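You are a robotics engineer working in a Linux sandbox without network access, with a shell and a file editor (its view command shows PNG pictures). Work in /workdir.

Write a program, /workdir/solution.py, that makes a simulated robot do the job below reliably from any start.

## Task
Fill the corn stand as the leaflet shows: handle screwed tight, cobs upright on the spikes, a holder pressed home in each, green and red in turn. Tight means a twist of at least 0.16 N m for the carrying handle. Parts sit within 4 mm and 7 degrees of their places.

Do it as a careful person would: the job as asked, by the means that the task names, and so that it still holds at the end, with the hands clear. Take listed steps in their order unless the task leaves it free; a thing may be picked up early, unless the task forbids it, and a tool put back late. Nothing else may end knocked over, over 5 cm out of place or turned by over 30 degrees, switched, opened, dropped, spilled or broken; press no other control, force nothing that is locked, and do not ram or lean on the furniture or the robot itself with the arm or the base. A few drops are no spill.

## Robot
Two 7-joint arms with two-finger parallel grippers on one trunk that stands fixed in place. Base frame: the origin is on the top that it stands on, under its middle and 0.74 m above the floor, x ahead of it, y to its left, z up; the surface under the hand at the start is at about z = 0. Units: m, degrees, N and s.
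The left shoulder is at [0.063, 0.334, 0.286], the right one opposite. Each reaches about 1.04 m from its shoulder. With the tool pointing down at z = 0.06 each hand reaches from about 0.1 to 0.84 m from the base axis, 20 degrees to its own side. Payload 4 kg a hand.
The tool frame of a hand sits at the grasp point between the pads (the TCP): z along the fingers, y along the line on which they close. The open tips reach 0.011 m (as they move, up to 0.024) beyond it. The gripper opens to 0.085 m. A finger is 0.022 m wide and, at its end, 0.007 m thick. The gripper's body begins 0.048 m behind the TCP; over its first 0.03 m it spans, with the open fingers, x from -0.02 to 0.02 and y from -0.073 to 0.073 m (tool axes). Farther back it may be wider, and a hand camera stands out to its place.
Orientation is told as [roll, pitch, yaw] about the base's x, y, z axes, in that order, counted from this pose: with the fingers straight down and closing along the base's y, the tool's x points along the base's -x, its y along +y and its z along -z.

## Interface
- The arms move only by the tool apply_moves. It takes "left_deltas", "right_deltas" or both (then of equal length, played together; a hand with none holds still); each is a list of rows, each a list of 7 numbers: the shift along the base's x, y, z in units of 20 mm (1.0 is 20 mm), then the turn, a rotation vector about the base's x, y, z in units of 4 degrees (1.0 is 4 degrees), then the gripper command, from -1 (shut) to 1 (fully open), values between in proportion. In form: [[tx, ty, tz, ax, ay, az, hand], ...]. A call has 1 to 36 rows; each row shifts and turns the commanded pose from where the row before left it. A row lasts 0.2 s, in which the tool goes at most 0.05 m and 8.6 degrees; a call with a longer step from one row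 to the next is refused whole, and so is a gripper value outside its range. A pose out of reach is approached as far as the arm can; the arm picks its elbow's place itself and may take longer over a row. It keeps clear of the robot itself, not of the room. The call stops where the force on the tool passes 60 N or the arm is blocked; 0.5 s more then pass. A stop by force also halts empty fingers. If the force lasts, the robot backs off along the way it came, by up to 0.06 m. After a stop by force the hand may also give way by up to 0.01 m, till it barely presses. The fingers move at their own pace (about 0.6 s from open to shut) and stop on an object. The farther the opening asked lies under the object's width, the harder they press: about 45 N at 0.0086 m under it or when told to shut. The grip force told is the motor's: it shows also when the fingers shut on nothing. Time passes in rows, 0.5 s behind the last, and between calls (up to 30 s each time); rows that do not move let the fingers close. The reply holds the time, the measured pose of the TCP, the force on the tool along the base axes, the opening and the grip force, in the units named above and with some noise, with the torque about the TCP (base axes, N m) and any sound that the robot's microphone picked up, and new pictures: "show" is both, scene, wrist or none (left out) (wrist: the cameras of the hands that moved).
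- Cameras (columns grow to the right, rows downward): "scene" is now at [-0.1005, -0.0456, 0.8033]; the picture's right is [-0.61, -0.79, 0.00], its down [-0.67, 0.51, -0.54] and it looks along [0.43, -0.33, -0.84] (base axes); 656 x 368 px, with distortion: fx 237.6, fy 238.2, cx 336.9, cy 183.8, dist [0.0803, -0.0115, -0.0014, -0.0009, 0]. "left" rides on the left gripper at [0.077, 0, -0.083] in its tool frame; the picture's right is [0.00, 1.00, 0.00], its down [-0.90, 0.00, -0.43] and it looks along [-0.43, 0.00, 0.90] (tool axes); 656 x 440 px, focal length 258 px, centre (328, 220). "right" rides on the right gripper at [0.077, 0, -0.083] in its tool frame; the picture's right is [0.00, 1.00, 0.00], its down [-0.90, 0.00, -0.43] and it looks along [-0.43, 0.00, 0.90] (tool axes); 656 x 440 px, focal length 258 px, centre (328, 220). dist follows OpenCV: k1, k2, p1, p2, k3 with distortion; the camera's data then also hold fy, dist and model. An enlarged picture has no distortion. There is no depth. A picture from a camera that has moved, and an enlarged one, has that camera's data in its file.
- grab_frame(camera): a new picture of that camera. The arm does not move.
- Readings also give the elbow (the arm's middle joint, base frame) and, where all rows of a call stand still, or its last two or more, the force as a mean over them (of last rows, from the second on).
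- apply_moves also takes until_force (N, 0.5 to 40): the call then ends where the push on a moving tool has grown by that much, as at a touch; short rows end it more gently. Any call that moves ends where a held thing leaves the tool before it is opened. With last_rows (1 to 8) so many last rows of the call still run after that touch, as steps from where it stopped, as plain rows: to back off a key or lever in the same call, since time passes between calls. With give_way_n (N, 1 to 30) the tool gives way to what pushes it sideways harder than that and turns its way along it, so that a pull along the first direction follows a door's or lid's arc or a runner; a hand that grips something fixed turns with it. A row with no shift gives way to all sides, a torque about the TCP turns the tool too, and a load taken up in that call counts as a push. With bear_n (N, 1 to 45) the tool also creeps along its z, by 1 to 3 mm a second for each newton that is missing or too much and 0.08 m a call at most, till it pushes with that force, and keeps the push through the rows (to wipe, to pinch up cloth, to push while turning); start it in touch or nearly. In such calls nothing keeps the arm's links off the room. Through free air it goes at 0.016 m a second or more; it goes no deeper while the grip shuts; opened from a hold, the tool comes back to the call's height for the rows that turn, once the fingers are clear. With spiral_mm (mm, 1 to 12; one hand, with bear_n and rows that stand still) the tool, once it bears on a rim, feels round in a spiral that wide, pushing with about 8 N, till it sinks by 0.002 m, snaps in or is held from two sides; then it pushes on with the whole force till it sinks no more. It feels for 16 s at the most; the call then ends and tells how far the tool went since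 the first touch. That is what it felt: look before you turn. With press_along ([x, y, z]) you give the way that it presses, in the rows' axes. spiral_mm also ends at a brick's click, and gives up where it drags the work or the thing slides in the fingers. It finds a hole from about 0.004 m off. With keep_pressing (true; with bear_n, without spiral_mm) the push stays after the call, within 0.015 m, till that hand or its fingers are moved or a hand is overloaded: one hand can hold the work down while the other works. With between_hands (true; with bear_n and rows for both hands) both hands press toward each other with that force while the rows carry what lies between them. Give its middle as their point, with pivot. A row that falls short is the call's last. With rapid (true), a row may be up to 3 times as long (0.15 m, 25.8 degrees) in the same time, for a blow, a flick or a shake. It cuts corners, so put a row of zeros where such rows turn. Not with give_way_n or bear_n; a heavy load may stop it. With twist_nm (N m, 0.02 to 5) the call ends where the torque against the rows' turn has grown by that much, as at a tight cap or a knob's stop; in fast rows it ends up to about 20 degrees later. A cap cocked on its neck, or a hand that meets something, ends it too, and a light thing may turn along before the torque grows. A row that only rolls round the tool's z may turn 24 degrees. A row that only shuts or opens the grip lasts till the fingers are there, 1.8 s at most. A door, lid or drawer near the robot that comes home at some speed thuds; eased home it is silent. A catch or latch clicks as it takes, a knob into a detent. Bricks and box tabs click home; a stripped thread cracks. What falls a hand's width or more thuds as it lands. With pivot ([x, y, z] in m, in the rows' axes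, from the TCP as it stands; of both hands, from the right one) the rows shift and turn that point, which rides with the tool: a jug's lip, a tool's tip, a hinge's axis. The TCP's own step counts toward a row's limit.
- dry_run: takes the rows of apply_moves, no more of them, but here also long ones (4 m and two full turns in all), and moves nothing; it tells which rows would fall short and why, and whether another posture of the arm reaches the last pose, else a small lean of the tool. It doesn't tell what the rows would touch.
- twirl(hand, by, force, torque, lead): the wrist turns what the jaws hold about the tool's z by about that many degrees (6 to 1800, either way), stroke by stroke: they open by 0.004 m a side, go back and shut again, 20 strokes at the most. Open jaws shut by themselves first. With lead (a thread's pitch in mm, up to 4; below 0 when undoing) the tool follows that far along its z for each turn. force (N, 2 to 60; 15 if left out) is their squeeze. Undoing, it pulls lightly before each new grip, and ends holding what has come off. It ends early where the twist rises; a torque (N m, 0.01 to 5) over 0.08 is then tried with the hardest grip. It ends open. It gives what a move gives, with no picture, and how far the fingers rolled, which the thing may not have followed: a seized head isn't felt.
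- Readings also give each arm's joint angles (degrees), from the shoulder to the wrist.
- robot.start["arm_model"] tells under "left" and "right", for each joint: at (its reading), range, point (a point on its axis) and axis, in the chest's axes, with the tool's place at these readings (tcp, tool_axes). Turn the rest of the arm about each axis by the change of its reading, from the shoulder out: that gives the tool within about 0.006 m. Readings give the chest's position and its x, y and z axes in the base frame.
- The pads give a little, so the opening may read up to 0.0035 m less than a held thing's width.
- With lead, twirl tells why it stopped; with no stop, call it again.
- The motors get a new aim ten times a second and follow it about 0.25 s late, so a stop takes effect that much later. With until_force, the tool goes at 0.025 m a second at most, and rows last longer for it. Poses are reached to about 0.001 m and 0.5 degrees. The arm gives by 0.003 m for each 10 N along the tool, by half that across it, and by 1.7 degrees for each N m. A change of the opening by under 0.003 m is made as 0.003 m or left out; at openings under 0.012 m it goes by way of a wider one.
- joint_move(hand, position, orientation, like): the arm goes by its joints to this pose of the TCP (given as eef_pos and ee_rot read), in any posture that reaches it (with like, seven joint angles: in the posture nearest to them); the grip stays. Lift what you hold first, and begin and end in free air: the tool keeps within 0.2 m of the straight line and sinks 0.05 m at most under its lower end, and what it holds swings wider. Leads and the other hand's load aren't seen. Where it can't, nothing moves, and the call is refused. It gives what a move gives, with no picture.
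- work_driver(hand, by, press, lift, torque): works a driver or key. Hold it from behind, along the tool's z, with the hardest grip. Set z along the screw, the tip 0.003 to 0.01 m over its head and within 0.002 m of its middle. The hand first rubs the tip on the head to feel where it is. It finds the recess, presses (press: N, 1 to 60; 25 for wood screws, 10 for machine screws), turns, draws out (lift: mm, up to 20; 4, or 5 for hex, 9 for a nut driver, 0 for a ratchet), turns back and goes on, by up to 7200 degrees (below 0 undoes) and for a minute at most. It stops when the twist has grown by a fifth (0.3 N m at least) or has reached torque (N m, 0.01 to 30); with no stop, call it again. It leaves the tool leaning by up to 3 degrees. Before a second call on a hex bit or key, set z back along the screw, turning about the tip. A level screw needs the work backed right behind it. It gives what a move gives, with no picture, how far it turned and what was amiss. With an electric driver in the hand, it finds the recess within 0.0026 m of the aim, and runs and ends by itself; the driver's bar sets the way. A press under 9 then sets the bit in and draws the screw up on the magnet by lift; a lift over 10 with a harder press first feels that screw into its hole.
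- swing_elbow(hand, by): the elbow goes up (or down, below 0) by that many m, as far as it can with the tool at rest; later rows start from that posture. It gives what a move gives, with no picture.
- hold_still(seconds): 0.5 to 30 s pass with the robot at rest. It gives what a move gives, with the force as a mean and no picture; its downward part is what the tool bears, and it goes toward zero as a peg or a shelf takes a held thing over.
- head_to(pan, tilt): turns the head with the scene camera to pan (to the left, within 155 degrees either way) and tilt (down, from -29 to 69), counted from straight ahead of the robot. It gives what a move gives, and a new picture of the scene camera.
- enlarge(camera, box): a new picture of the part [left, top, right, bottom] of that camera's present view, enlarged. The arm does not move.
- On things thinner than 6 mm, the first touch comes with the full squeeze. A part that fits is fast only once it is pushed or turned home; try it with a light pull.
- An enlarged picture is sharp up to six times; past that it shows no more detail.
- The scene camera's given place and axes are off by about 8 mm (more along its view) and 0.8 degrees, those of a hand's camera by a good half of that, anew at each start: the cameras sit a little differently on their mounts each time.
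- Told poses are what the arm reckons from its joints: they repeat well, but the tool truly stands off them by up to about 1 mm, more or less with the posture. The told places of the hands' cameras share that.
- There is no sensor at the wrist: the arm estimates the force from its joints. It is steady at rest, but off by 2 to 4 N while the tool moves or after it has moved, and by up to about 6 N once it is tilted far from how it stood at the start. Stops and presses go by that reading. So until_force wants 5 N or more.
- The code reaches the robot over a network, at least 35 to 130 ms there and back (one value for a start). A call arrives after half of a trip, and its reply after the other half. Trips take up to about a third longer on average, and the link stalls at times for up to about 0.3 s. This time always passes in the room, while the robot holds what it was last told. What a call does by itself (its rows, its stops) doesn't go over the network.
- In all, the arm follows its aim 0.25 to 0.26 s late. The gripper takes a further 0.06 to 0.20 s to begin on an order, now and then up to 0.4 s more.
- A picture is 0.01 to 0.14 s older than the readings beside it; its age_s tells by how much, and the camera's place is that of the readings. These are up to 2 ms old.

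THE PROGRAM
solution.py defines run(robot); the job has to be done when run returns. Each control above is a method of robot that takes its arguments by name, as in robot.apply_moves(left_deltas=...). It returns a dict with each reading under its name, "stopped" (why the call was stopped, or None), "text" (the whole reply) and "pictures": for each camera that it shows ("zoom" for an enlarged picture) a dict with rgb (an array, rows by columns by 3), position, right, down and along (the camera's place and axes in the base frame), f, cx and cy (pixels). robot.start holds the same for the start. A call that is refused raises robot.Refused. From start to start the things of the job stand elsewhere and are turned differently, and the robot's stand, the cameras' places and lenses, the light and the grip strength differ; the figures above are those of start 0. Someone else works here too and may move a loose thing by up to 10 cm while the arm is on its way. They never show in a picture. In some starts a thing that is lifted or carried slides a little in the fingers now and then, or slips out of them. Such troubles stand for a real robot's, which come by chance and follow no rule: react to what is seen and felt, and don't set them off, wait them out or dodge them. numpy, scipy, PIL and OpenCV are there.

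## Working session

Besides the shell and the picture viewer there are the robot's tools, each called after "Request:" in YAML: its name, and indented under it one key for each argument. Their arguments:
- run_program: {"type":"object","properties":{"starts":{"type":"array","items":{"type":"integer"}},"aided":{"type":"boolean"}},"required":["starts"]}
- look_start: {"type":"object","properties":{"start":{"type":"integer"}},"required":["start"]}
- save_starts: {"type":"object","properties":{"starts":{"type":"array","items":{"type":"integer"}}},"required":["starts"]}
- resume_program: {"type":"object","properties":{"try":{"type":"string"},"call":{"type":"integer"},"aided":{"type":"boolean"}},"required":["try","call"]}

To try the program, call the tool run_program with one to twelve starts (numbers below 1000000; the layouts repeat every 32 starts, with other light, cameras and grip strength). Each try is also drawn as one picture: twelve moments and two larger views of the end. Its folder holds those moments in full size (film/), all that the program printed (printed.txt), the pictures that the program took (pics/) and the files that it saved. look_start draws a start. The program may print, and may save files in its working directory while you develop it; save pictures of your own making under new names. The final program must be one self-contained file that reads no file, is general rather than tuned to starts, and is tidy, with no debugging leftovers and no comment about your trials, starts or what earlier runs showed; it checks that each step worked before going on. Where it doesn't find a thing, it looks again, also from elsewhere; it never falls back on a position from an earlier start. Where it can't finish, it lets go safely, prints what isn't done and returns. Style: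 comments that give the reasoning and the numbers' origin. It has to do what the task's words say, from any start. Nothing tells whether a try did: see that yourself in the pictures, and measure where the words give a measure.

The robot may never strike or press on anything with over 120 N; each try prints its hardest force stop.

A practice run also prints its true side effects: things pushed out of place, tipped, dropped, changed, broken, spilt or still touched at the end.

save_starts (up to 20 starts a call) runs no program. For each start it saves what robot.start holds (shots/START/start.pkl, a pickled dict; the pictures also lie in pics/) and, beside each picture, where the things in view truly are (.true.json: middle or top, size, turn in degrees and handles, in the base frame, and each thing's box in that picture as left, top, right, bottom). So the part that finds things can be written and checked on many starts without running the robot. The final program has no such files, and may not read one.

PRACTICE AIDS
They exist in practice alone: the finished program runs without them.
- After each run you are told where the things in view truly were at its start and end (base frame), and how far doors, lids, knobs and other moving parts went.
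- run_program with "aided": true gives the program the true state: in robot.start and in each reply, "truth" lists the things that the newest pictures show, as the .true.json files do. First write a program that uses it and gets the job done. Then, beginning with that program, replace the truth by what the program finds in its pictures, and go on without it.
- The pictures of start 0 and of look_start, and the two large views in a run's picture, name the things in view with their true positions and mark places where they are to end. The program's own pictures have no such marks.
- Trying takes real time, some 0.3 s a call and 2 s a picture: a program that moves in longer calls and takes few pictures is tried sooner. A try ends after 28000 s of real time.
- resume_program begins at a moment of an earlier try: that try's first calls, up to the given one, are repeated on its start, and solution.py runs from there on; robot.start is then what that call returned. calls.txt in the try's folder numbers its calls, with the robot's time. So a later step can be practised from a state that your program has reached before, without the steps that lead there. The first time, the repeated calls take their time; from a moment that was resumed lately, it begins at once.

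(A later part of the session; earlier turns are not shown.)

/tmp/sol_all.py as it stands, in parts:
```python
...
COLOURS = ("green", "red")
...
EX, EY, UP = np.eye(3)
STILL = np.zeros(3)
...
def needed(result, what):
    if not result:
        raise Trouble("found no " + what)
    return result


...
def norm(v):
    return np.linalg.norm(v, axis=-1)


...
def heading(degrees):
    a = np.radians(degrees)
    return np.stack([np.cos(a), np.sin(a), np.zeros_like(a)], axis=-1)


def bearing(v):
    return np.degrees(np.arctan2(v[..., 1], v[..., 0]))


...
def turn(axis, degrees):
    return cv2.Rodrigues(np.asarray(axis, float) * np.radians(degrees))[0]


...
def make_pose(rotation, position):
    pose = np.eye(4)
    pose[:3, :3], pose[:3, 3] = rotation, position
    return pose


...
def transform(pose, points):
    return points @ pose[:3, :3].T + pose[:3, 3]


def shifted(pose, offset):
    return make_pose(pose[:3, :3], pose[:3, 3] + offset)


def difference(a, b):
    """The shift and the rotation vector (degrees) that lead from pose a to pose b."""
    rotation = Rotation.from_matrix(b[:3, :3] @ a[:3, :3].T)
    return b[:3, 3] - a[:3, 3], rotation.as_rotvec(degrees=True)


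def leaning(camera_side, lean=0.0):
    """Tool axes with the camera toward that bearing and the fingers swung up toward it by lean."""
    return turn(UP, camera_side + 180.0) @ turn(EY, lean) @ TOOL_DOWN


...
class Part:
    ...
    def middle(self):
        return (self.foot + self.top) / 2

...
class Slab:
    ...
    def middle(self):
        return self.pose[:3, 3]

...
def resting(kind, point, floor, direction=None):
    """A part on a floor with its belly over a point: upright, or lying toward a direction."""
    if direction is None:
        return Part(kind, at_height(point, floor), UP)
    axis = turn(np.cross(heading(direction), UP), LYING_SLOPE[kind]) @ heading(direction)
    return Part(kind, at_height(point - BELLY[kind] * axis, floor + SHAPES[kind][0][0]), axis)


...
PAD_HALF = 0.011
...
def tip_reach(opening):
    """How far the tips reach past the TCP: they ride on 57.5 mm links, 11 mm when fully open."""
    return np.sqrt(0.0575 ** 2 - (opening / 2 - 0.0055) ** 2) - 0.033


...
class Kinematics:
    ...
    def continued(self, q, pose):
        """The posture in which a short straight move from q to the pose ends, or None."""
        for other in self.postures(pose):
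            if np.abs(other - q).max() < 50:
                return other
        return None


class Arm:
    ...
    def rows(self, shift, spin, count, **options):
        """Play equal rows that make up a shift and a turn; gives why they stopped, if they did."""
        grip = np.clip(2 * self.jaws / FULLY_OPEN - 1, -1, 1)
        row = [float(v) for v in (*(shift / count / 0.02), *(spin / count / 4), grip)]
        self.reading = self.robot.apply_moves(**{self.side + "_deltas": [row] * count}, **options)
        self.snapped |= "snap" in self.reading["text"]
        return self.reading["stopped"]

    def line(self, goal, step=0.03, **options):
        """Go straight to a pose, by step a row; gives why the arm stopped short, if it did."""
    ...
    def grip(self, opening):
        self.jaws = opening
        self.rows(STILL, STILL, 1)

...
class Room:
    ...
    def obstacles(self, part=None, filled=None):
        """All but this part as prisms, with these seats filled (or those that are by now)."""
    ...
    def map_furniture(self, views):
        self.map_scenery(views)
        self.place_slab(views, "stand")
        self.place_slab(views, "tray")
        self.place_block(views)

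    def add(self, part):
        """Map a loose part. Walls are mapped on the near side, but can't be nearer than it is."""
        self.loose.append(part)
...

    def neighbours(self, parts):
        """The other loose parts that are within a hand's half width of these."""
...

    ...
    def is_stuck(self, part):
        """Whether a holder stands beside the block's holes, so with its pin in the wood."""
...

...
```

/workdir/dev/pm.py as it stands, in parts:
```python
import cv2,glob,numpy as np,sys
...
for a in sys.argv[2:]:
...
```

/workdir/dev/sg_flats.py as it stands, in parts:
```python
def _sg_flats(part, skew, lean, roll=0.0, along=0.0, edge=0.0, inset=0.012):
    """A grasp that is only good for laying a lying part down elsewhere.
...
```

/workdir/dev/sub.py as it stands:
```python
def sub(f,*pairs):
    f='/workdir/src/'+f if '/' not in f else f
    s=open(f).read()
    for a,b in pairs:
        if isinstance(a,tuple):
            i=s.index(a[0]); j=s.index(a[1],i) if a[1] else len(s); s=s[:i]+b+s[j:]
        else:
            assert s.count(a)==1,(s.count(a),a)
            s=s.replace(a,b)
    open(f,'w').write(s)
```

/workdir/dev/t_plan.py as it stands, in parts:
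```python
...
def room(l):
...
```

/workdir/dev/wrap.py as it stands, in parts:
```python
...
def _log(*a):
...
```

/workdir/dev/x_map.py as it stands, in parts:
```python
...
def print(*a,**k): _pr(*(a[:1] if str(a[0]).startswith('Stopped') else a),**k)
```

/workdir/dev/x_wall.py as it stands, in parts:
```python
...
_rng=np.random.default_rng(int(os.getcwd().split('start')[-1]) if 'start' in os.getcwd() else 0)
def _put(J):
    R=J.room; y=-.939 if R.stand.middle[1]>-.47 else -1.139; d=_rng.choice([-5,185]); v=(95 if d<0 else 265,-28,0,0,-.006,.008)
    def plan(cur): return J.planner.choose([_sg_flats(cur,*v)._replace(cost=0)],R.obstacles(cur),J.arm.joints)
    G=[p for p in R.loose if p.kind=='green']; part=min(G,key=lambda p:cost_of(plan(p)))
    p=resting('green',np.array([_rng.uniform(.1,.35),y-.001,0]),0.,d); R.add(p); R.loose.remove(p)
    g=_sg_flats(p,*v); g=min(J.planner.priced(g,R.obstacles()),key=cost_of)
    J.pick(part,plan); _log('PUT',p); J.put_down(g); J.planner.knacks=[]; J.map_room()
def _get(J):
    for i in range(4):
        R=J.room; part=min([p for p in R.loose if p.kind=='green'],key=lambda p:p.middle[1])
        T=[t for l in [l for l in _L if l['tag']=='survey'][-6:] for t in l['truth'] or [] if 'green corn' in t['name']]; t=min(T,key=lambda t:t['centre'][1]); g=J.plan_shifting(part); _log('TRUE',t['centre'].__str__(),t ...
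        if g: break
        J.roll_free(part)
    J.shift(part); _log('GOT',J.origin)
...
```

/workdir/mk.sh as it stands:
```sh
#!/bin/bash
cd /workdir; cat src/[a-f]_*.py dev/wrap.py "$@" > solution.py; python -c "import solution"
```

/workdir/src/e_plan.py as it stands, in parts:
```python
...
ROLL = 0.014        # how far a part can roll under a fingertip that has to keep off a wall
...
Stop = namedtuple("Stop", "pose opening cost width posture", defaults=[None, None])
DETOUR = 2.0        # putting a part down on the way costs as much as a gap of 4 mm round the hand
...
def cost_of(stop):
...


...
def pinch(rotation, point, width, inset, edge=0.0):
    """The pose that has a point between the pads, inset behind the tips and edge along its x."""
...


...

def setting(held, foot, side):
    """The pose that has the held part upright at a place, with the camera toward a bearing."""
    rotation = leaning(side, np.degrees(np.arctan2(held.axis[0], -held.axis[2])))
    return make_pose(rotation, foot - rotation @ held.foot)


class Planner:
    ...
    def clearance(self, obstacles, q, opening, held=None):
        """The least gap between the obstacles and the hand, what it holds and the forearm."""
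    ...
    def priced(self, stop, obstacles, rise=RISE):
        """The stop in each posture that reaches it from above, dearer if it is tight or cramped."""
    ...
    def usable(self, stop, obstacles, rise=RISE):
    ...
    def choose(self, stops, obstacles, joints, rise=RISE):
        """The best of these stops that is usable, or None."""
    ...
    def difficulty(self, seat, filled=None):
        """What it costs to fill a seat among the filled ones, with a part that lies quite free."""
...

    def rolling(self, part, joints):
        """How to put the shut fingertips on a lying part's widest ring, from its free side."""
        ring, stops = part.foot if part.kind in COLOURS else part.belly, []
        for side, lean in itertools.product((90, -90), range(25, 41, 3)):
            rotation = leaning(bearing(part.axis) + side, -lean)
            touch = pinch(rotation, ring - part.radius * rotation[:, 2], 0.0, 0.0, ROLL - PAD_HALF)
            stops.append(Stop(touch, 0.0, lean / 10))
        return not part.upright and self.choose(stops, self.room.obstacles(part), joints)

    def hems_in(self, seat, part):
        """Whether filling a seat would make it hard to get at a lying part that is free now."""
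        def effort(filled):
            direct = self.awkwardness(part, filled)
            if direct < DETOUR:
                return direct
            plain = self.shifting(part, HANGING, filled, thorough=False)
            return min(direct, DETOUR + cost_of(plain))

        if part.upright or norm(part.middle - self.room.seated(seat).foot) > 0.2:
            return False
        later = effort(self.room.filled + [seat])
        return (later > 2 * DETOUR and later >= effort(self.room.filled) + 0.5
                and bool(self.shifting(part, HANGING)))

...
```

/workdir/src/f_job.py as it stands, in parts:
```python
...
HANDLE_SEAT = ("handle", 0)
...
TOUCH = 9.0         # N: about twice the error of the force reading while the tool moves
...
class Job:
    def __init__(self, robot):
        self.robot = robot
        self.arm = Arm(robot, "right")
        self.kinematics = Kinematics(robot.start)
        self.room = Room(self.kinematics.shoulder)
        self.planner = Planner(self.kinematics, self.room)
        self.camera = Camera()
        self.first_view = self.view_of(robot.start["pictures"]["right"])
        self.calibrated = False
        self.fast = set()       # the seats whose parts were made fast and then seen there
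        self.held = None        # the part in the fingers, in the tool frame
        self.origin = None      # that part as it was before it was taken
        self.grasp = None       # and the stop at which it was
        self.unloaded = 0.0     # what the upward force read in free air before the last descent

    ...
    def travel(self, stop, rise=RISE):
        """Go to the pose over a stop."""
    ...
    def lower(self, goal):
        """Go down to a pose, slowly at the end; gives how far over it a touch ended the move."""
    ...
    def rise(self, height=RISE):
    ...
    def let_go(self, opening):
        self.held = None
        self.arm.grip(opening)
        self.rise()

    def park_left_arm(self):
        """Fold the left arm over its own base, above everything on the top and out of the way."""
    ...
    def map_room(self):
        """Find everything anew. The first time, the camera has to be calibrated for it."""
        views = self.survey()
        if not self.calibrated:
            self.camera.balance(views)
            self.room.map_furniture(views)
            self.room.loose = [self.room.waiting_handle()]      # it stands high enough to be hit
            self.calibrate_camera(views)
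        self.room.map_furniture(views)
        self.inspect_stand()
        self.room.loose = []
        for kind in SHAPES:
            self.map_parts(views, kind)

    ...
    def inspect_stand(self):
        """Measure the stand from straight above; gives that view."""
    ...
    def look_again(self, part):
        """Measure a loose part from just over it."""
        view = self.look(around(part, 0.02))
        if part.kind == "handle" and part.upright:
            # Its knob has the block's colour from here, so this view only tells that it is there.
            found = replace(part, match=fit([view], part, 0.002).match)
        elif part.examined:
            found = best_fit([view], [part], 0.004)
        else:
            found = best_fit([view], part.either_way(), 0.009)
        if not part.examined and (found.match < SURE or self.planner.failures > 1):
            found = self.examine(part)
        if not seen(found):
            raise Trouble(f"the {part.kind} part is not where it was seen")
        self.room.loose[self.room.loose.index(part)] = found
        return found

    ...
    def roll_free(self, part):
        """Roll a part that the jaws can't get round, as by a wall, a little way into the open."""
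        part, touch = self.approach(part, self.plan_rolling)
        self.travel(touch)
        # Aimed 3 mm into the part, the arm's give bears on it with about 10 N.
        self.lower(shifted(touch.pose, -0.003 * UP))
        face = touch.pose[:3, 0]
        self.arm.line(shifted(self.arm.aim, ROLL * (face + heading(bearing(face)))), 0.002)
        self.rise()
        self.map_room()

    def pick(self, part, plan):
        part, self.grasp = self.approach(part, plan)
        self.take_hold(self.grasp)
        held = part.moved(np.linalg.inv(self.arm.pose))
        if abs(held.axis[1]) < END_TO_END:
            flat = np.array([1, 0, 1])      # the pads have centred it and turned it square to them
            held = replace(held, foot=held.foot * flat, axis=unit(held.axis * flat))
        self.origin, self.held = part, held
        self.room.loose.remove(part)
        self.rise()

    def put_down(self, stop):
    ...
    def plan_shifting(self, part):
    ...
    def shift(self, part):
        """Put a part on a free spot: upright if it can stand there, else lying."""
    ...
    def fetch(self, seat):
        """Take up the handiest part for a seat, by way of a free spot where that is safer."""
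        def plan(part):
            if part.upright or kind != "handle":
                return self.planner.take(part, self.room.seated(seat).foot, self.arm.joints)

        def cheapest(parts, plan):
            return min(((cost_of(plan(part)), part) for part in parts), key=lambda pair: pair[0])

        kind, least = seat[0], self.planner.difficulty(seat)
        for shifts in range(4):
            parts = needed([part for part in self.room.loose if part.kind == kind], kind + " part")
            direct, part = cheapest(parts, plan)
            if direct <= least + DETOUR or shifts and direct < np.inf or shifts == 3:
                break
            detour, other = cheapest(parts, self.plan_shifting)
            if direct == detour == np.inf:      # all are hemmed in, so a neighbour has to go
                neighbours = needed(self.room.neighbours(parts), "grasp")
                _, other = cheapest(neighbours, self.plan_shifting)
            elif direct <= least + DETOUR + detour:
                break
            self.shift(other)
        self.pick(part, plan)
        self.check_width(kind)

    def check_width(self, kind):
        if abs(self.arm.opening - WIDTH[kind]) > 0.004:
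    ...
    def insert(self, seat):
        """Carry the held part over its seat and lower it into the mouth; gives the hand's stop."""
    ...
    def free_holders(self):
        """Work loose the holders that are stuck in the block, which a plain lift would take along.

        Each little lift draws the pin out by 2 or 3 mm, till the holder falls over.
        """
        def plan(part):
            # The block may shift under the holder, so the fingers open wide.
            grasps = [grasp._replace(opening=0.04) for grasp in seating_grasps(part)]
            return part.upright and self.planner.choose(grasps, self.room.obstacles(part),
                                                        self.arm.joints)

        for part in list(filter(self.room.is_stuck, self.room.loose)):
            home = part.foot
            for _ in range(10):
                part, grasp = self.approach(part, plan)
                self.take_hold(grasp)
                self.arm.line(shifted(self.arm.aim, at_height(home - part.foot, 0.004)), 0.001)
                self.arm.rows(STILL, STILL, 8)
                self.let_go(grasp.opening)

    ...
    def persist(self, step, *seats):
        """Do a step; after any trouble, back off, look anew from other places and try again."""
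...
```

```bash
cd /workdir; for r in 18 4; do grep -A14 -m2 TRUE runs/044_start$r/log.txt | grep -e lower -e rise -e 'travel Stop.*op0' -e look_again | grep -v -e fit -e PIC| cut -c1-160; done; python - <<'E'
import cv2,glob,re
L=open('/workdir/runs/044_start4/log.txt').read(); n=[int(x) for x in re.findall(r'PIC (\d+) look_again',L)][1:3]+[int(x) for x in re.findall(r'PIC (\d+) examine',L)][-3:]
import os; os.system('python dev/pm.py 3 044_start4:'+','.join(map(str,n)))
E
```

```text
   140  travel Stop([ 292.5 -917.4   39.6] z[ 0.04 -0.64 -0.77] cam94 op0 c4.6) -> None
   157  look_again green([ 293.9 -937.6   10.8] [-0.99  -0.068 -0.122] m0.79) -> green([ 294.2 -938.    11.2] [-0.957 -0.112 -0.267] m0.64)
   165  travel Stop([ 291.8 -917.9   40. ] z[ 0.07 -0.64 -0.77] cam97 op0 c5.0) -> None
   165  look_again green([ 294.2 -938.    11.2] [-0.957 -0.112 -0.267] m0.64) -> green([ 294.1 -938.9   11.2] [-0.955 -0.127 -0.267] m0.60)
   166  travel Stop([ 291.4 -918.8   40. ] z[ 0.08 -0.64 -0.77] cam98 op0 c5.5) -> None
   218  travel Stop([ 292.2 -917.4   39.6] z[ 0.04 -0.64 -0.77] cam94 op0 c4.6) -> None
   236  look_again green([ 293.5 -937.5   10.8] [-0.99  -0.065 -0.122] m0.78) -> green([ 293.4 -937.8   10.8] [-0.946 -0.133 -0.295] m0.67)
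   244  travel Stop([ 290.5 -917.7   39.5] z[ 0.09 -0.64 -0.77] cam98 op0 c4.9) -> None
   244  look_again green([ 293.4 -937.8   10.8] [-0.946 -0.133 -0.295] m0.67) -> green([ 293.4 -938.8   10.8] [-0.942 -0.159 -0.295] m0.70)
   245  travel Stop([ 290.  -918.8   39.5] z[ 0.11 -0.63 -0.77] cam100 op0 c5.6) -> None
   158  travel Stop([ 242.5 -917.2   39.6] z[ 0.03 -0.64 -0.77] cam93 op0 c4.6) -> None
   177  look_again green([ 243.5 -937.4   10.8] [-0.991 -0.052 -0.122] m0.77) -> green([ 243.5 -938.6    9.6] [-0.949 -0.111 -0.295] m0.65)
   186  travel Stop([ 241.1 -918.5   38.3] z[ 0.07 -0.64 -0.77] cam97 op0 c5.4) -> None
   186  look_again green([ 243.5 -938.6    9.6] [-0.949 -0.111 -0.295] m0.65) -> green([ 242.9 -940.1    9.6] [-0.946 -0.132 -0.295] m0.70)
   187  travel Stop([ 240.1 -920.1   38.3] z[ 0.09 -0.64 -0.77] cam98 op0 c6.6) -> None
   251  travel Stop([ 242.5 -917.    39.6] z[ 0.03 -0.64 -0.77] cam93 op0 c4.6) -> None
   270  look_again green([ 243.5 -937.2   10.8] [-0.991 -0.049 -0.122] m0.78) -> green([ 243.4 -937.9   11.1] [-0.952 -0.122 -0.28 ] m0.71)
   280  travel Stop([ 240.9 -917.8   39.9] z[ 0.08 -0.64 -0.77] cam97 op0 c5.2) -> None
   280  look_again green([ 243.4 -937.9   11.1] [-0.952 -0.122 -0.28 ] m0.71) -> green([ 243.2 -938.6   11.1] [-0.951 -0.132 -0.28 ] m0.68)
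   281  travel Stop([ 240.4 -918.6   39.9] z[ 0.09 -0.64 -0.77] cam98 op0 c5.6) -> NoneTraceback (most recent call last):
  File "/workdir/dev/pm.py", line 6, in <module>
    f=glob.glob(f'/workdir/runs/*{r}/pics/{int(n):03d}_*.png')[-1]; im=cv2.imread(f); k=min(W/im.shape[1],H/im.shape[0]); im=cv2.resize(im,None,fx=k,fy=k,interpolation=cv2.INTER_AREA)[:H,:W]
      ~~~~~~~~~~~~~~~~~~~~~~~~~~~~~~~~~~~~~~~~~~~~~~~~~~~~~~~~^^^^
IndexError: list index out of range
```

View /tmp/pm.png

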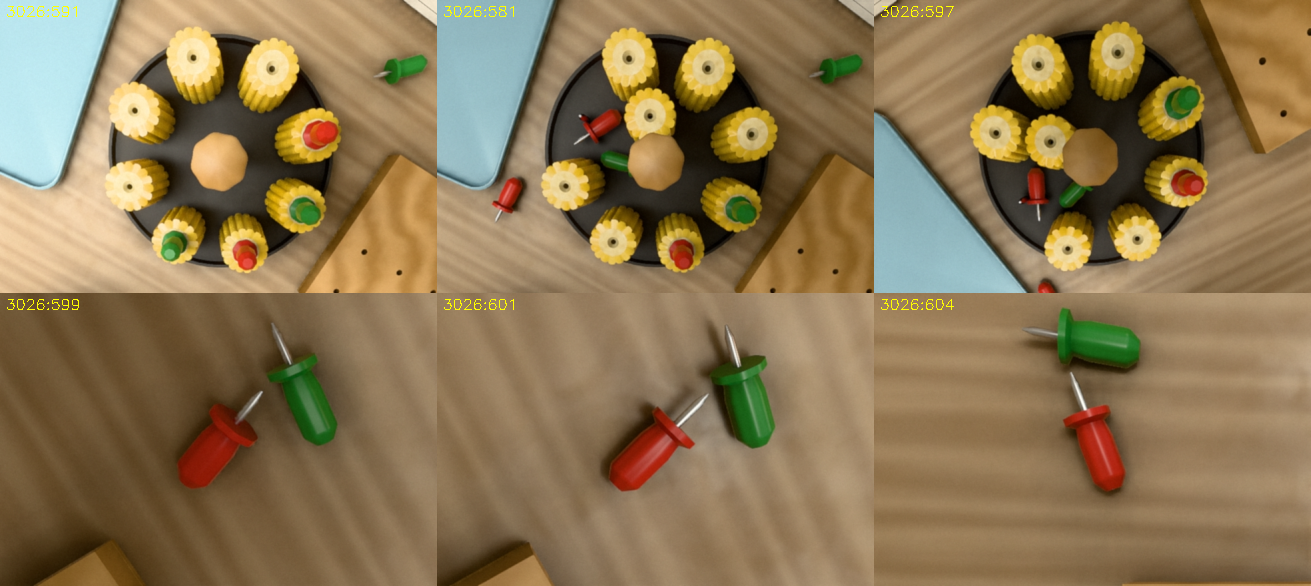

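```bash
cd /workdir; for r in 18 4; do sed -n '/TRUE/,$p' runs/044_start$r/log.txt | grep -e lower | head -3| cut -c1-160; done; cat > dev/x_wall2.py <<'E'
def _tr(J):
    T=[t for t in J.robot.grab_frame(camera='right')['truth'] if 'green corn' in t['name']]; t=min(T,key=lambda t:t['centre'][1]); return np.array(t['centre']),t['tilt']
def _try(J,mode):
    R=J.room; A=J.arm; part=min([p for p in R.loose if p.kind=='green'],key=lambda p:p.middle[1]); ring=part.foot+.0015*part.axis
    if mode[0]=='flat':
        rot=leaning(90,-mode[1]); pose=pinch(rot,ring-part.radius*rot[:,2],0.,0.,.003); op=0.
    else:
        op=mode[2]; cand=[]
        for s in (0,180):
            rot=turn(EX,-mode[1])@leaning(s); sg=np.sign(rot[1,1]); a=np.radians(mode[3])
            edge=ring+.0108*np.array([0,-np.sin(a),np.cos(a)]); cand.append(make_pose(rot,edge-rot@[0,-sg*op/2,tip_reach(op)]))
        pose=min(cand,key=lambda p:min([99]+[s.cost for s in J.planner.priced(Stop(p,op,0),R.obstacles(part))]))
    st=min(J.planner.priced(Stop(pose,op,0),R.obstacles(part)),key=cost_of); q=K_.continued(st.posture,pose); gap=J.planner.clearance(R.obstacles(part),q,op)
    if gap<-.0025: _log('TRY',str(mode),'gap',gap); return False
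    A.grip(op); J.travel(st); c0,t0=_tr(J); e=J.lower(shifted(pose,-.004*UP)); F=[A.force-[0,0,J.unloaded]]
    if mode[0]=='flat':
        for i in range(2): A.line(shifted(A.aim,.007*(rot[:,0]+EY)),.002); F.append(A.force-[0,0,J.unloaded])
    else:
        for i in range(2): A.line(shifted(A.aim,.008*EY),.002); F.append(A.force-[0,0,J.unloaded])
    J.rise(); c1,t1=_tr(J); _log('TRY',str(mode),'gap',gap,'e',e,str(np.round(F)[:,1:].tolist()),c0,t0,'->',((c1-c0)*1000).round(),t1)
    if norm(c1-c0)>.0025: J.map_room(); return c1[1]-c0[1]>.004
def _work(J):
    global K_; K_=J.kinematics; J.park_left_arm(); out=True
    for mode in [('flat',25),('edge',40,.012,15),('edge',45,.018,22),('edge',50,.014,28),('flat',27),('edge',42,.016,20)]:
        if out: J.persist(lambda:_put(J))
        out=_try(J,mode)
        if out:
            part=min([p for p in J.room.loose if p.kind=='green'],key=lambda p:p.middle[1]); g=J.plan_shifting(part); _log('TRY after',part,cost_of(g))
            if g: J.persist(lambda:J.shift(min([p for p in J.room.loose if p.kind=='green'],key=lambda p:p.middle[1])))
            else: out=False
Job.work=_work
E
sed -i 's/_rng.uniform(.1,.35)/_rng.uniform(.2,.32)/' dev/x_wall.py; ./mk.sh dev/sg_flats.py dev/x_wall.py dev/x_wall2.py
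```

```text
   172  lower [ 291.4 -918.8   37. ] -> 0.0014 at [ 291.3 -919.2   38.4] F [-2.  4.  3.] op 0.0
   251  lower [ 290.  -918.8   36.5] -> 0.0020 at [ 290.6 -919.1   38.5] F [-1.  3.  3.] op 0.0
   330  lower [ 290.3 -918.4   36.8] -> 0.0017 at [ 290.2 -919.2   38.5] F [-1.  2.  3.] op 0.0
   194  lower [ 240.1 -920.1   35.3] -> 0.0041 at [ 240.6 -920.2   39.4] F [0. 4. 6.] op 0.0
   287  lower [ 240.4 -918.6   36.9] -> 0.0019 at [ 240.6 -918.9   38.8] F [0. 0. 2.] op 0.0
   381  lower [ 240.5 -918.6   36.3] -> 0.0027 at [ 240.7 -919.1   39. ] F [-0.  2.  4.] op 0.0
```

Request:
run_program:
  starts: [18]
  aided: true

```text
start 18: the program ran to its end; ended at 361 s after 174 calls; force stops 0; side effects: none; picture: runs/045_start18/film.png
truly, at the start (base frame, m): corn stand middle [0.31, -0.37, 0.02], turned -90.0 degrees; corn cob middle [0.231, -0.059, 0.038], turned -85.0 degrees; corn cob middle [0.237, -0.126, 0.038], turned -45.0 degrees; corn cob middle [0.243, -0.194, 0.038], turned -5.0 degrees; corn cob middle [0.313, -0.052, 0.038], turned 35.0 degrees; corn cob middle [0.324, -0.187, 0.038], turned 75.0 degrees; corn cob middle [0.394, -0.045, 0.038], turned 115.0 degrees; corn cob middle [0.4, -0.112, 0.038], turned 155.0 degrees; corn cob middle [0.406, -0.18, 0.038], turned -165.0 degrees; carrying handle middle [0.37, -0.61, 0.101], turned 90.0 degrees; green corn holder middle [0.473, -0.675, 0.01], turned -45.0 degrees; green corn holder middle [0.125, -0.72, 0.01], turned 135.0 degrees; green corn holder middle [0.464, -0.473, 0.01], turned -98.0 degrees; green corn holder middle [0.074, -0.566, 0.01], turned -147.0 degrees; red corn holder middle [0.277, -0.497, 0.01], turned -38.0 degrees; red corn holder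 middle [0.267, -0.787, 0.01], turned -79.0 degrees
truly, at the end (base frame, m): corn stand middle [0.31, -0.37, 0.02], turned -90.0 degrees; corn cob middle [0.231, -0.059, 0.038], turned -85.0 degrees; corn cob middle [0.237, -0.126, 0.038], turned -45.0 degrees; corn cob middle [0.243, -0.194, 0.038], turned -5.0 degrees; corn cob middle [0.313, -0.052, 0.038], turned 35.0 degrees; corn cob middle [0.324, -0.187, 0.038], turned 75.0 degrees; corn cob middle [0.394, -0.045, 0.038], turned 115.0 degrees; corn cob middle [0.4, -0.112, 0.038], turned 155.0 degrees; corn cob middle [0.406, -0.18, 0.038], turned -165.0 degrees; carrying handle middle [0.37, -0.61, 0.101], turned 90.0 degrees; green corn holder middle [0.473, -0.675, 0.01], turned -45.0 degrees; green corn holder middle [0.293, -0.939, 0.009], turned 121.0 degrees; green corn holder middle [0.464, -0.473, 0.01], turned -98.0 degrees; green corn holder middle [0.074, -0.566, 0.01], turned -147.0 degrees; red corn holder middle [0.277, -0.497, 0.01], turned -38.0 degrees; red corn holder middle [0.267, -0.787, 0.01], turned -79.0 degrees
Done: the handle is tight, and all cobs and holders show in their places.
t 361 cpu 44 pics 58
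```

```bash
cd /workdir; cat runs/045_*/log.txt | grep -e PUT -e TRY -e '!shift' | cut -c1-190 | head -40
```

```text
    95 PUT green([ 302.9 -938.5   10.8] [-0.989 -0.087 -0.122] m0.00)
   176 TRY ('flat', 25) gap 0.0014 e 0.0020 [[1.0, 0.0], [1.0, -3.0], [0.0, -2.0]] [ 0.294 -0.939  0.009] 106 -> [-1.  0. -1.] 106
   198 TRY ('edge', 40, 0.012, 15) gap 0.0009 e 0.0024 [[3.0, 5.0], [1.0, 4.0], [1.0, 0.0]] [ 0.293 -0.939  0.008] 106 -> [-1.  4.  1.] 106
   256 TRY ('edge', 45, 0.018, 22) gap 0.0054 e 0.0029 [[0.0, 3.0], [0.0, 4.0], [1.0, 4.0]] [ 0.292 -0.935  0.009] 106 -> [ 0. -3.  0.] 107
   321 TRY ('edge', 50, 0.014, 28) gap 0.0015 e 0.0054 [[3.0, 3.0], [2.0, 1.0], [0.0, 0.0]] [ 0.292 -0.938  0.009] 107 -> [ 1. -2. -1.] 106
   340 TRY ('flat', 27) gap 0.0038 e 0.0009 [[1.0, 1.0], [0.0, 2.0], [-0.0, 0.0]] [ 0.293 -0.94   0.008] 106 -> [-1.  1.  0.] 106
   361 TRY ('edge', 42, 0.016, 20) gap 0.0010 e 0.0029 [[-0.0, 2.0], [1.0, 4.0], [2.0, 1.0]] [ 0.292 -0.939  0.008] 106 -> [1. 0. 1.] 106
```

```bash
cd /workdir; python - <<'E'
import sys; sys.path.insert(0,'dev')
from sub import sub
sub('/workdir/dev/x_wall2.py',(("    if mode[0]=='flat':\n        for i in range(2)","    J.rise()"),
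'''    A.rows(STILL,STILL,2,bear_n=BEAR[0],press_along=[0,0,-1]); z=[A.pose[2,3]]
    for i in range(3): A.rows(.009*EY,STILL,7,bear_n=BEAR[0],press_along=[0,0,-1]); F.append(A.force-[0,0,J.unloaded]); z.append(A.pose[2,3]); F[-1][1]=(_tr(J)[0]-c0)[1]*1000
    A.aim=A.pose; e=((np.array(z)-pose[2,3])*1000).round(1)
'''),
("[('flat',25),('edge',40,.012,15),('edge',45,.018,22),('edge',50,.014,28),('flat',27),('edge',42,.016,20)]:","[('flat',25),('edge',45,.014,30),('edge',48,.014,38),('flat',24),('edge',45,.017,35),('edge',45,.012,35),('edge',42,.0,22)]:"),
("def _tr(J)","BEAR=[10]\ndef _tr(J)"))
E
./mk.sh dev/sg_flats.py dev/x_wall.py dev/x_wall2.py
```

```text
(no output)
```

Request:
run_program:
  starts: [18]
  aided: true

```text
start 18: the program ran to its end; ended at 434 s after 201 calls; force stops 0; side effects: none; picture: runs/046_start18/film.png
truly, at the start (base frame, m): corn stand middle [0.31, -0.37, 0.02], turned -90.0 degrees; corn cob middle [0.231, -0.059, 0.038], turned -85.0 degrees; corn cob middle [0.237, -0.126, 0.038], turned -45.0 degrees; corn cob middle [0.243, -0.194, 0.038], turned -5.0 degrees; corn cob middle [0.313, -0.052, 0.038], turned 35.0 degrees; corn cob middle [0.324, -0.187, 0.038], turned 75.0 degrees; corn cob middle [0.394, -0.045, 0.038], turned 115.0 degrees; corn cob middle [0.4, -0.112, 0.038], turned 155.0 degrees; corn cob middle [0.406, -0.18, 0.038], turned -165.0 degrees; carrying handle middle [0.37, -0.61, 0.101], turned 90.0 degrees; green corn holder middle [0.473, -0.675, 0.01], turned -45.0 degrees; green corn holder middle [0.125, -0.72, 0.01], turned 135.0 degrees; green corn holder middle [0.464, -0.473, 0.01], turned -98.0 degrees; green corn holder middle [0.074, -0.566, 0.01], turned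 -147.0 degrees; red corn holder middle [0.277, -0.497, 0.01], turned -38.0 degrees; red corn holder middle [0.267, -0.787, 0.01], turned -79.0 degrees
truly, at the end (base frame, m): corn stand middle [0.31, -0.37, 0.02], turned -90.0 degrees; corn cob middle [0.231, -0.059, 0.038], turned -85.0 degrees; corn cob middle [0.237, -0.126, 0.038], turned -45.0 degrees; corn cob middle [0.243, -0.194, 0.038], turned -5.0 degrees; corn cob middle [0.313, -0.052, 0.038], turned 35.0 degrees; corn cob middle [0.324, -0.187, 0.038], turned 75.0 degrees; corn cob middle [0.394, -0.045, 0.038], turned 115.0 degrees; corn cob middle [0.4, -0.112, 0.038], turned 155.0 degrees; corn cob middle [0.406, -0.18, 0.038], turned -165.0 degrees; carrying handle middle [0.37, -0.61, 0.101], turned 90.0 degrees; green corn holder middle [0.137, -0.717, 0.01], turned -162.0 degrees; green corn holder middle [0.464, -0.473, 0.01], turned -98.0 degrees; green corn holder middle [0.074, -0.566, 0.01], turned -147.0 degrees; red corn holder middle [0.277, -0.497, 0.01], turned -38.0 degrees; red corn holder middle [0.166, -0.573, 0.01], turned -2.0 degrees; red corn holder middle [0.267, -0.787, 0.01], turned -79.0 degrees
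Traceback (most recent call last):
  File "solution.py", line 2079, in run
    job.work()
    ~~~~~~~~^^
  File "solution.py", line 2252, in _work
    out=_try(J,mode)
  File "solution.py", line 2240, in _try
    st=min(J.planner.priced(Stop(pose,op,0),R.obstacles(part)),key=cost_of); q=K_.continued(st.posture,pose); gap=J.planner.clearance(R.obstacles(part),q,op)
ValueError: min() iterable argument is empty
t 434 cpu 83 pics 66
```

```bash
cd /workdir; cat runs/046_*/log.txt | grep -e PUT -e TRY -e '!shift' | cut -c1-220 | head -40
```

```text
    81 PUT green([ 302.9 -938.5   10.8] [-0.989 -0.087 -0.122] m0.00)
   153 TRY ('flat', 25) gap 0.0014 e [-2.  -2.6 -4.9 -7.4] [[2.0, 2.0], [3.0, 11.0], [8.0, 9.0], [13.0, 9.0]] [ 0.294 -0.94   0.008] 105 -> [-2. 13.  2.] 97
   179 TRY after green([ 298.2 -924.2   10.8] [-0.95  -0.287 -0.122] m0.79) inf
   213 TRY ('edge', 45, 0.014, 30) gap 0.0040 e [ 1.4 -0.2 -2.6 -8.1] [[4.0, 9.0], [0.0, 8.0], [5.0, 11.0], [6.0, 8.0]] [ 0.292 -0.927  0.01 ] 97 -> [5. 6. 0.] 97
   239 TRY after green([ 302.6 -919.1   10.8] [-0.977 -0.176 -0.122] m0.78) inf
   274 TRY ('edge', 48, 0.014, 38) gap 0.0027 e [ 2.7  2.6 -1.6 -4.3] [[4.0, 11.0], [1.0, 11.0], [5.0, 10.0], [11.0, 10.0]] [ 0.297 -0.921  0.01 ] 97 -> [-2. 12.  0.] 97
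   299 TRY after green([ 301.1 -907.3   10.8] [-0.982 -0.141 -0.122] m0.79) 6.5088
   392 PUT green([ 216.9 -938.5   10.8] [ 0.989 -0.087 -0.122] m0.00)
```

```bash
cd /workdir; python - <<'E'
import sys; sys.path.insert(0,'dev')
from sub import sub
sub('e_plan.py',(('''    def rolling(self, part, joints):''','''    def hems_in'''),'''    def rolling(self, part, joints):
        """How to put the shut fingertips on a lying part's widest ring and draw them off; or None.

        The hand's back clears a wall at a lean of 25 degrees; leaning much more, the tips skid.
        """
        obstacles, stops = self.room.obstacles(part), []
        ring = part.foot if part.kind in COLOURS else part.belly
        for side, skew, lean in itertools.product((90, -90), range(-15, 16, 5), (0, 15, 25, 28)):
            rotation = leaning(bearing(part.axis) + side + skew, -lean)
            touch = pinch(rotation, ring - part.radius * rotation[:, 2], 0.0, 0.0, ROLL - PAD_HALF)
            if not part.upright and self.usable(Stop(rolled(touch), 0.0, 0.0), obstacles):
                stops.append(Stop(touch, 0.0, 2 * lean / 5 + abs(skew) / 10))
        return self.choose(stops, obstacles, joints)

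'''),
('''def setting(held, foot, side):''','''def rolled(touch):
    """Where the hand ends when it has rolled a part: like its top, it goes twice as far."""
    return shifted(touch, 2 * ROLL * heading(bearing(touch[:3, 0])))


def setting(held, foot, side):'''))
sub('f_job.py',(('''        # Aimed 3 mm into the part''','''        self.rise()
        self.map_room()'''),'''        self.lower(shifted(touch.pose, -0.003 * UP))
        for shift, count in ((STILL, 2), (difference(touch.pose, rolled(touch.pose))[0], 20)):
            self.arm.rows(shift, STILL, count, bear_n=TOUCH + 1, press_along=[0, 0, -1])
        self.arm.aim = self.arm.pose
'''),
('''        self.room.loose[self.room.loose.index(part)] = found
''','''        self.room.loose.remove(part)
        self.room.add(found)
'''),
(('''        def cheapest(parts, plan):''','''        self.pick(part, plan)
        self.check_width'''),'''        def cheapest(parts, plan):
            return min(((cost_of(plan(part)), part) for part in parts), key=lambda pair: pair[0],
                       default=(np.inf, None))

        kind, least = seat[0], self.planner.difficulty(seat)
        for shifts in range(6):
            parts = needed([part for part in self.room.loose if part.kind == kind], kind + " part")
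            direct, part = cheapest(parts, plan)
            if direct <= least + DETOUR or shifts and direct < np.inf or shifts == 5:
                break
            detour, other = cheapest(parts, self.plan_shifting)
            if direct == detour == np.inf:      # all are hemmed in, so a neighbour has to go
                detour, other = cheapest(self.room.neighbours(parts), self.plan_shifting)
            elif direct <= least + DETOUR + detour:
                break
            if detour < np.inf:
                self.shift(other)
            else:
                self.roll_free(cheapest(parts, self.plan_rolling)[1])
'''),
('''            home = part.foot
''','''            home = transform(self.block_home @ np.linalg.inv(self.room.slabs["block"].pose),
                             part.foot)
'''),
('''        self.room.map_furniture(views)
        self.inspect_stand()
''','''        self.room.map_furniture(views)
        if self.block_home is None:
            self.block_home = self.room.slabs["block"].pose
        self.inspect_stand()
'''),
('''        self.fast = set() ''','''        self.block_home = None  # the block's pose before anything was touched
        self.fast = set() '''))
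sub('/workdir/dev/x_wall.py',(('def _get(J):','def _work'),'''def _get(J):
    R=J.room; _mr=J.map_room; _pl=(J.planner.take,J.planner.shifting,J.planner.rolling); near=lambda p:p.middle[1]<R.scenery[4].y+1.07 or p.match==0 or norm(p.middle-J.arm.aim[:3,3])<.13
    J.planner.take=lambda p,*a:near(p) and _pl[0](p,*a); J.planner.shifting=lambda p,*a:near(p) and _pl[1](p,*a); J.planner.rolling=lambda p,*a:near(p) and _pl[2](p,*a)
    try: J.fetch(('green',6)); _log('GOT',J.origin); J.put_down(J.grasp); R.loose.append(J.origin)
    finally: J.planner.take,J.planner.shifting,J.planner.rolling=_pl
'''),("range(4):\n        J.persist","range(3):\n        J.persist"),
("    p=resting('green',np.array([_rng.uniform(.2,.32),y-.001,0]),0.,d); R.add(p); R.loose.remove(p)\n    g=_sg_flats(p,*v); g=min(J.planner.priced(g,R.obstacles()),key=cost_of)\n",
"    g=None\n    while not g:\n        p=resting('green',np.array([_rng.uniform(.05,.45),y-.001,0]),0.,d); R.add(p); R.loose.remove(p)\n        g=min(J.planner.priced(_sg_flats(p,*v),R.obstacles()),key=cost_of,default=None)\n"))
E
cat > dev/x_blk.py <<'E'
_w0=Job.work
def _work(J):
    if int(os.getcwd().split('start')[-1])%32!=3: return _w0(J)
    J.park_left_arm(); J.persist(J.fill,HANDLE_SEAT); J.persist(J.free_holders); J.map_room()
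    s,w=difference(J.block_home,J.room.slabs['block'].pose); print('block',(s*1000).round(),w.round(), [p for p in J.room.loose if J.room.is_stuck(p)])
Job.work=_work
E
./mk.sh dev/sg_flats.py dev/x_wall.py dev/x_blk.py
```

```text
(no output)
```

Request:
run_program:
  starts: [1,18,3011,1027,35]
  aided: true

```text
start 1: the program ran to its end; ended at 3925 s after 1724 calls; force stops 0; side effects: none; picture: runs/047_start1/film.png
truly, at the start (base frame, m): corn stand middle [0.31, -0.57, 0.02], turned -90.0 degrees; corn cob middle [0.278, -0.255, 0.038], turned -92.0 degrees; corn cob middle [0.276, -0.323, 0.038], turned -52.0 degrees; corn cob middle [0.274, -0.391, 0.038], turned -12.0 degrees; corn cob middle [0.36, -0.258, 0.038], turned 28.0 degrees; corn cob middle [0.356, -0.394, 0.038], turned 68.0 degrees; corn cob middle [0.442, -0.26, 0.038], turned 108.0 degrees; corn cob middle [0.44, -0.328, 0.038], turned 148.0 degrees; corn cob middle [0.438, -0.396, 0.038], turned -172.0 degrees; carrying handle middle [0.37, -0.81, 0.101], turned 90.0 degrees; green corn holder middle [0.473, -0.525, 0.01], turned 3.0 degrees; green corn holder middle [0.118, -0.941, 0.01], turned -118.0 degrees; green corn holder middle [0.141, -0.812, 0.01], turned -114.0 degrees; green corn holder middle [0.453, -0.775, 0.01], turned -45.0 degrees; red corn holder middle [0.255, -0.832, 0.033], turned -144.0 degrees; red corn holder middle [0.31, -0.939, 0.01], turned 57.0 degrees
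truly, at the end (base frame, m): corn stand middle [0.31, -0.57, 0.02], turned -90.0 degrees; corn cob middle [0.278, -0.255, 0.038], turned -92.0 degrees; corn cob middle [0.276, -0.323, 0.038], turned -52.0 degrees; corn cob middle [0.274, -0.391, 0.038], turned -12.0 degrees; corn cob middle [0.36, -0.258, 0.038], turned 28.0 degrees; corn cob middle [0.356, -0.394, 0.038], turned 68.0 degrees; corn cob middle [0.442, -0.26, 0.038], turned 108.0 degrees; corn cob middle [0.44, -0.328, 0.038], turned 148.0 degrees; corn cob middle [0.438, -0.396, 0.038], turned -172.0 degrees; carrying handle middle [0.37, -0.81, 0.101], turned 90.0 degrees; green corn holder middle [0.473, -0.525, 0.01], turned 3.0 degrees; green corn holder middle [0.118, -0.941, 0.01], turned -118.0 degrees; green corn holder middle [0.088, -0.871, 0.01], turned -61.0 degrees; green corn holder middle [0.453, -0.775, 0.01], turned -45.0 degrees; red corn holder middle [0.255, -0.832, 0.033], turned -144.0 degrees; red corn holder middle [0.31, -0.939, 0.01], turned 57.0 degrees
Trouble: the green part can't be taken as planned
Trouble: found no grasp
Trouble: the green part can't be taken as planned
Trouble: found no grasp
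Trouble: the green part can't be taken as planned
Trouble: the green part can't be taken as planned
Trouble: found no grasp
Trouble: found no grasp
Trouble: found no grasp
Trouble: found no grasp
Trouble: found no grasp
Stopped, as a step has failed ten times. Not done: handle, cob part on spike 1, cob part on spike 2, cob part on spike 3, cob part on spike 4, cob part on spike 5, cob part on spike 6, cob part on spike 7, cob part on spike 8, green part on spike 1, red part on spike 2, green part on spike 3, red part on spike 4, green part on spike 5, red part on spike 6, green part on spike 7, red part on spike 8
t 3925 cpu 631 pics 680

start 18: the program ran to its end; ended at 1490 s after 613 calls; force stops 0; side effects: none; picture: runs/047_start18/film.png
truly, at the start (base frame, m): corn stand middle [0.31, -0.37, 0.02], turned -90.0 degrees; corn cob middle [0.231, -0.059, 0.038], turned -85.0 degrees; corn cob middle [0.237, -0.126, 0.038], turned -45.0 degrees; corn cob middle [0.243, -0.194, 0.038], turned -5.0 degrees; corn cob middle [0.313, -0.052, 0.038], turned 35.0 degrees; corn cob middle [0.324, -0.187, 0.038], turned 75.0 degrees; corn cob middle [0.394, -0.045, 0.038], turned 115.0 degrees; corn cob middle [0.4, -0.112, 0.038], turned 155.0 degrees; corn cob middle [0.406, -0.18, 0.038], turned -165.0 degrees; carrying handle middle [0.37, -0.61, 0.101], turned 90.0 degrees; green corn holder middle [0.473, -0.675, 0.01], turned -45.0 degrees; green corn holder middle [0.125, -0.72, 0.01], turned 135.0 degrees; green corn holder middle [0.464, -0.473, 0.01], turned -98.0 degrees; green corn holder middle [0.074, -0.566, 0.01], turned -147.0 degrees; red corn holder middle [0.277, -0.497, 0.01], turned -38.0 degrees; red corn holder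 middle [0.267, -0.787, 0.01], turned -79.0 degrees
truly, at the end (base frame, m): corn stand middle [0.31, -0.37, 0.02], turned -90.0 degrees; corn cob middle [0.231, -0.059, 0.038], turned -85.0 degrees; corn cob middle [0.237, -0.126, 0.038], turned -45.0 degrees; corn cob middle [0.243, -0.194, 0.038], turned -5.0 degrees; corn cob middle [0.313, -0.052, 0.038], turned 35.0 degrees; corn cob middle [0.324, -0.187, 0.038], turned 75.0 degrees; corn cob middle [0.394, -0.045, 0.038], turned 115.0 degrees; corn cob middle [0.4, -0.112, 0.038], turned 155.0 degrees; corn cob middle [0.406, -0.18, 0.038], turned -165.0 degrees; carrying handle middle [0.37, -0.61, 0.101], turned 90.0 degrees; green corn holder middle [0.094, -0.842, 0.01], turned -87.0 degrees; green corn holder middle [0.171, -0.742, 0.01], turned 114.0 degrees; green corn holder middle [0.464, -0.473, 0.01], turned -98.0 degrees; green corn holder middle [0.074, -0.566, 0.01], turned -147.0 degrees; red corn holder middle [0.277, -0.497, 0.01], turned -38.0 degrees; red corn holder middle [0.166, -0.573, 0.01], turned -2.0 degrees
Trouble: the green part can't be taken as planned
Done: the handle is tight, and all cobs and holders show in their places.
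t 1490 cpu 255 pics 177

start 3011: the program ran to its end; ended at 589 s after 247 calls; force stops 0; side effects: none; picture: runs/047_start3011/film.png
truly, at the start (base frame, m): corn stand middle [0.31, -0.57, 0.02], turned -90.0 degrees; corn cob middle [0.238, -0.237, 0.038], turned -90.0 degrees; corn cob middle [0.238, -0.305, 0.038], turned -50.0 degrees; corn cob middle [0.238, -0.373, 0.038], turned -10.0 degrees; corn cob middle [0.32, -0.237, 0.038], turned 30.0 degrees; corn cob middle [0.32, -0.373, 0.038], turned 70.0 degrees; corn cob middle [0.402, -0.237, 0.038], turned 110.0 degrees; corn cob middle [0.402, -0.305, 0.038], turned 150.0 degrees; corn cob middle [0.402, -0.373, 0.038], turned -170.0 degrees; carrying handle middle [0.37, -0.81, 0.101], turned 90.0 degrees; green corn holder middle [0.146, -0.626, 0.01], turned -60.0 degrees; green corn holder middle [0.222, -0.948, 0.01], turned -62.0 degrees; green corn holder middle [0.079, -0.79, 0.01], turned -143.0 degrees; green corn holder middle [0.297, -0.739, 0.033], turned 130.0 degrees; red corn holder middle [0.465, -0.597, 0.01], turned -34.0 degrees; red corn holder middle [0.082, -0.704, 0.01], turned -172.0 degrees
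truly, at the end (base frame, m): corn stand middle [0.311, -0.569, 0.02], turned -90.0 degrees; corn cob middle [0.238, -0.237, 0.038], turned -90.0 degrees; corn cob middle [0.238, -0.305, 0.038], turned -50.0 degrees; corn cob middle [0.238, -0.373, 0.038], turned -10.0 degrees; corn cob middle [0.32, -0.237, 0.038], turned 30.0 degrees; corn cob middle [0.32, -0.373, 0.038], turned 70.0 degrees; corn cob middle [0.402, -0.237, 0.038], turned 110.0 degrees; corn cob middle [0.402, -0.305, 0.038], turned 150.0 degrees; corn cob middle [0.402, -0.373, 0.038], turned -170.0 degrees; carrying handle middle [0.311, -0.569, 0.093], turned 63.0 degrees; green corn holder middle [0.146, -0.626, 0.01], turned -60.0 degrees; green corn holder middle [0.222, -0.948, 0.01], turned -62.0 degrees; green corn holder middle [0.079, -0.79, 0.01], turned -143.0 degrees; red corn holder middle [0.465, -0.597, 0.01], turned -34.0 degrees; red corn holder middle [0.082, -0.704, 0.01], turned -172.0 degrees; red corn holder middle [0.465, -0.683, 0.01], turned 125.0 degrees
Trouble: the green part is not where it was seen
Trouble: the green part is not where it was seen
block [-53.   8.   0.] [  0.   0. -43.] []
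Done: the handle is tight, and all cobs and holders show in their places.
t 589 cpu 69 pics 95

start 1027: the program ran to its end; ended at 444 s after 195 calls; force stops 0; side effects: none; picture: runs/047_start1027/film.png
truly, at the start (base frame, m): corn stand middle [0.31, -0.57, 0.02], turned -90.0 degrees; corn cob middle [0.238, -0.237, 0.038], turned -90.0 degrees; corn cob middle [0.238, -0.305, 0.038], turned -50.0 degrees; corn cob middle [0.238, -0.373, 0.038], turned -10.0 degrees; corn cob middle [0.32, -0.237, 0.038], turned 30.0 degrees; corn cob middle [0.32, -0.373, 0.038], turned 70.0 degrees; corn cob middle [0.402, -0.237, 0.038], turned 110.0 degrees; corn cob middle [0.402, -0.305, 0.038], turned 150.0 degrees; corn cob middle [0.402, -0.373, 0.038], turned -170.0 degrees; carrying handle middle [0.37, -0.81, 0.101], turned 90.0 degrees; green corn holder middle [0.146, -0.626, 0.01], turned -60.0 degrees; green corn holder middle [0.222, -0.948, 0.01], turned -62.0 degrees; green corn holder middle [0.079, -0.79, 0.01], turned -143.0 degrees; green corn holder middle [0.297, -0.739, 0.033], turned 130.0 degrees; red corn holder middle [0.465, -0.597, 0.01], turned -34.0 degrees; red corn holder middle [0.082, -0.704, 0.01], turned -172.0 degrees
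truly, at the end (base frame, m): corn stand middle [0.313, -0.564, 0.02], turned -89.0 degrees; corn cob middle [0.238, -0.237, 0.038], turned -90.0 degrees; corn cob middle [0.238, -0.305, 0.038], turned -50.0 degrees; corn cob middle [0.238, -0.373, 0.038], turned -10.0 degrees; corn cob middle [0.32, -0.237, 0.038], turned 30.0 degrees; corn cob middle [0.32, -0.373, 0.038], turned 70.0 degrees; corn cob middle [0.402, -0.237, 0.038], turned 110.0 degrees; corn cob middle [0.402, -0.305, 0.038], turned 150.0 degrees; corn cob middle [0.402, -0.373, 0.038], turned -170.0 degrees; carrying handle middle [0.313, -0.564, 0.093], turned 147.0 degrees; green corn holder middle [0.146, -0.626, 0.01], turned -60.0 degrees; green corn holder middle [0.079, -0.79, 0.01], turned -143.0 degrees; red corn holder middle [0.465, -0.597, 0.01], turned -34.0 degrees; red corn holder middle [0.082, -0.704, 0.01], turned -172.0 degrees; red corn holder middle [0.512, -0.88, 0.01], turned -103.0 degrees; red corn holder middle [0.465, -0.683, 0.01], turned 125.0 degrees
block [-71.  21.   0.] [  0.   0. -59.] []
Done: the handle is tight, and all cobs and holders show in their places.
t 444 cpu 28 pics 43

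start 35: the program ran to its end; ended at 402 s after 148 calls; force stops 0; side effects: none; picture: runs/047_start35/film.png
truly, at the start (base frame, m): corn stand middle [0.31, -0.57, 0.02], turned -90.0 degrees; corn cob middle [0.238, -0.237, 0.038], turned -90.0 degrees; corn cob middle [0.238, -0.305, 0.038], turned -50.0 degrees; corn cob middle [0.238, -0.373, 0.038], turned -10.0 degrees; corn cob middle [0.32, -0.237, 0.038], turned 30.0 degrees; corn cob middle [0.32, -0.373, 0.038], turned 70.0 degrees; corn cob middle [0.402, -0.237, 0.038], turned 110.0 degrees; corn cob middle [0.402, -0.305, 0.038], turned 150.0 degrees; corn cob middle [0.402, -0.373, 0.038], turned -170.0 degrees; carrying handle middle [0.37, -0.81, 0.101], turned 90.0 degrees; green corn holder middle [0.146, -0.626, 0.01], turned -60.0 degrees; green corn holder middle [0.222, -0.948, 0.01], turned -62.0 degrees; green corn holder middle [0.079, -0.79, 0.01], turned -143.0 degrees; green corn holder middle [0.297, -0.739, 0.033], turned 130.0 degrees; red corn holder middle [0.465, -0.597, 0.01], turned -34.0 degrees; red corn holder middle [0.082, -0.704, 0.01], turned -172.0 degrees
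truly, at the end (base frame, m): corn stand middle [0.31, -0.57, 0.02], turned -90.0 degrees; corn cob middle [0.238, -0.237, 0.038], turned -90.0 degrees; corn cob middle [0.238, -0.305, 0.038], turned -50.0 degrees; corn cob middle [0.238, -0.373, 0.038], turned -10.0 degrees; corn cob middle [0.32, -0.237, 0.038], turned 30.0 degrees; corn cob middle [0.32, -0.373, 0.038], turned 70.0 degrees; corn cob middle [0.402, -0.237, 0.038], turned 110.0 degrees; corn cob middle [0.402, -0.305, 0.038], turned 150.0 degrees; corn cob middle [0.402, -0.373, 0.038], turned -170.0 degrees; carrying handle middle [0.31, -0.57, 0.093], turned 63.0 degrees; green corn holder middle [0.146, -0.626, 0.01], turned -60.0 degrees; green corn holder middle [0.222, -0.948, 0.01], turned -62.0 degrees; green corn holder middle [0.079, -0.79, 0.01], turned -143.0 degrees; red corn holder middle [0.465, -0.597, 0.01], turned -34.0 degrees; red corn holder middle [0.082, -0.704, 0.01], turned -172.0 degrees; red corn holder middle [0.512, -0.88, 0.01], turned -103.0 degrees
Trouble: the green part is not where it was seen
block [28.  9.  0.] [ 0.  0. 18.] []
Done: the handle is tight, and all cobs and holders show in their places.
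t 402 cpu 33 pics 48
```

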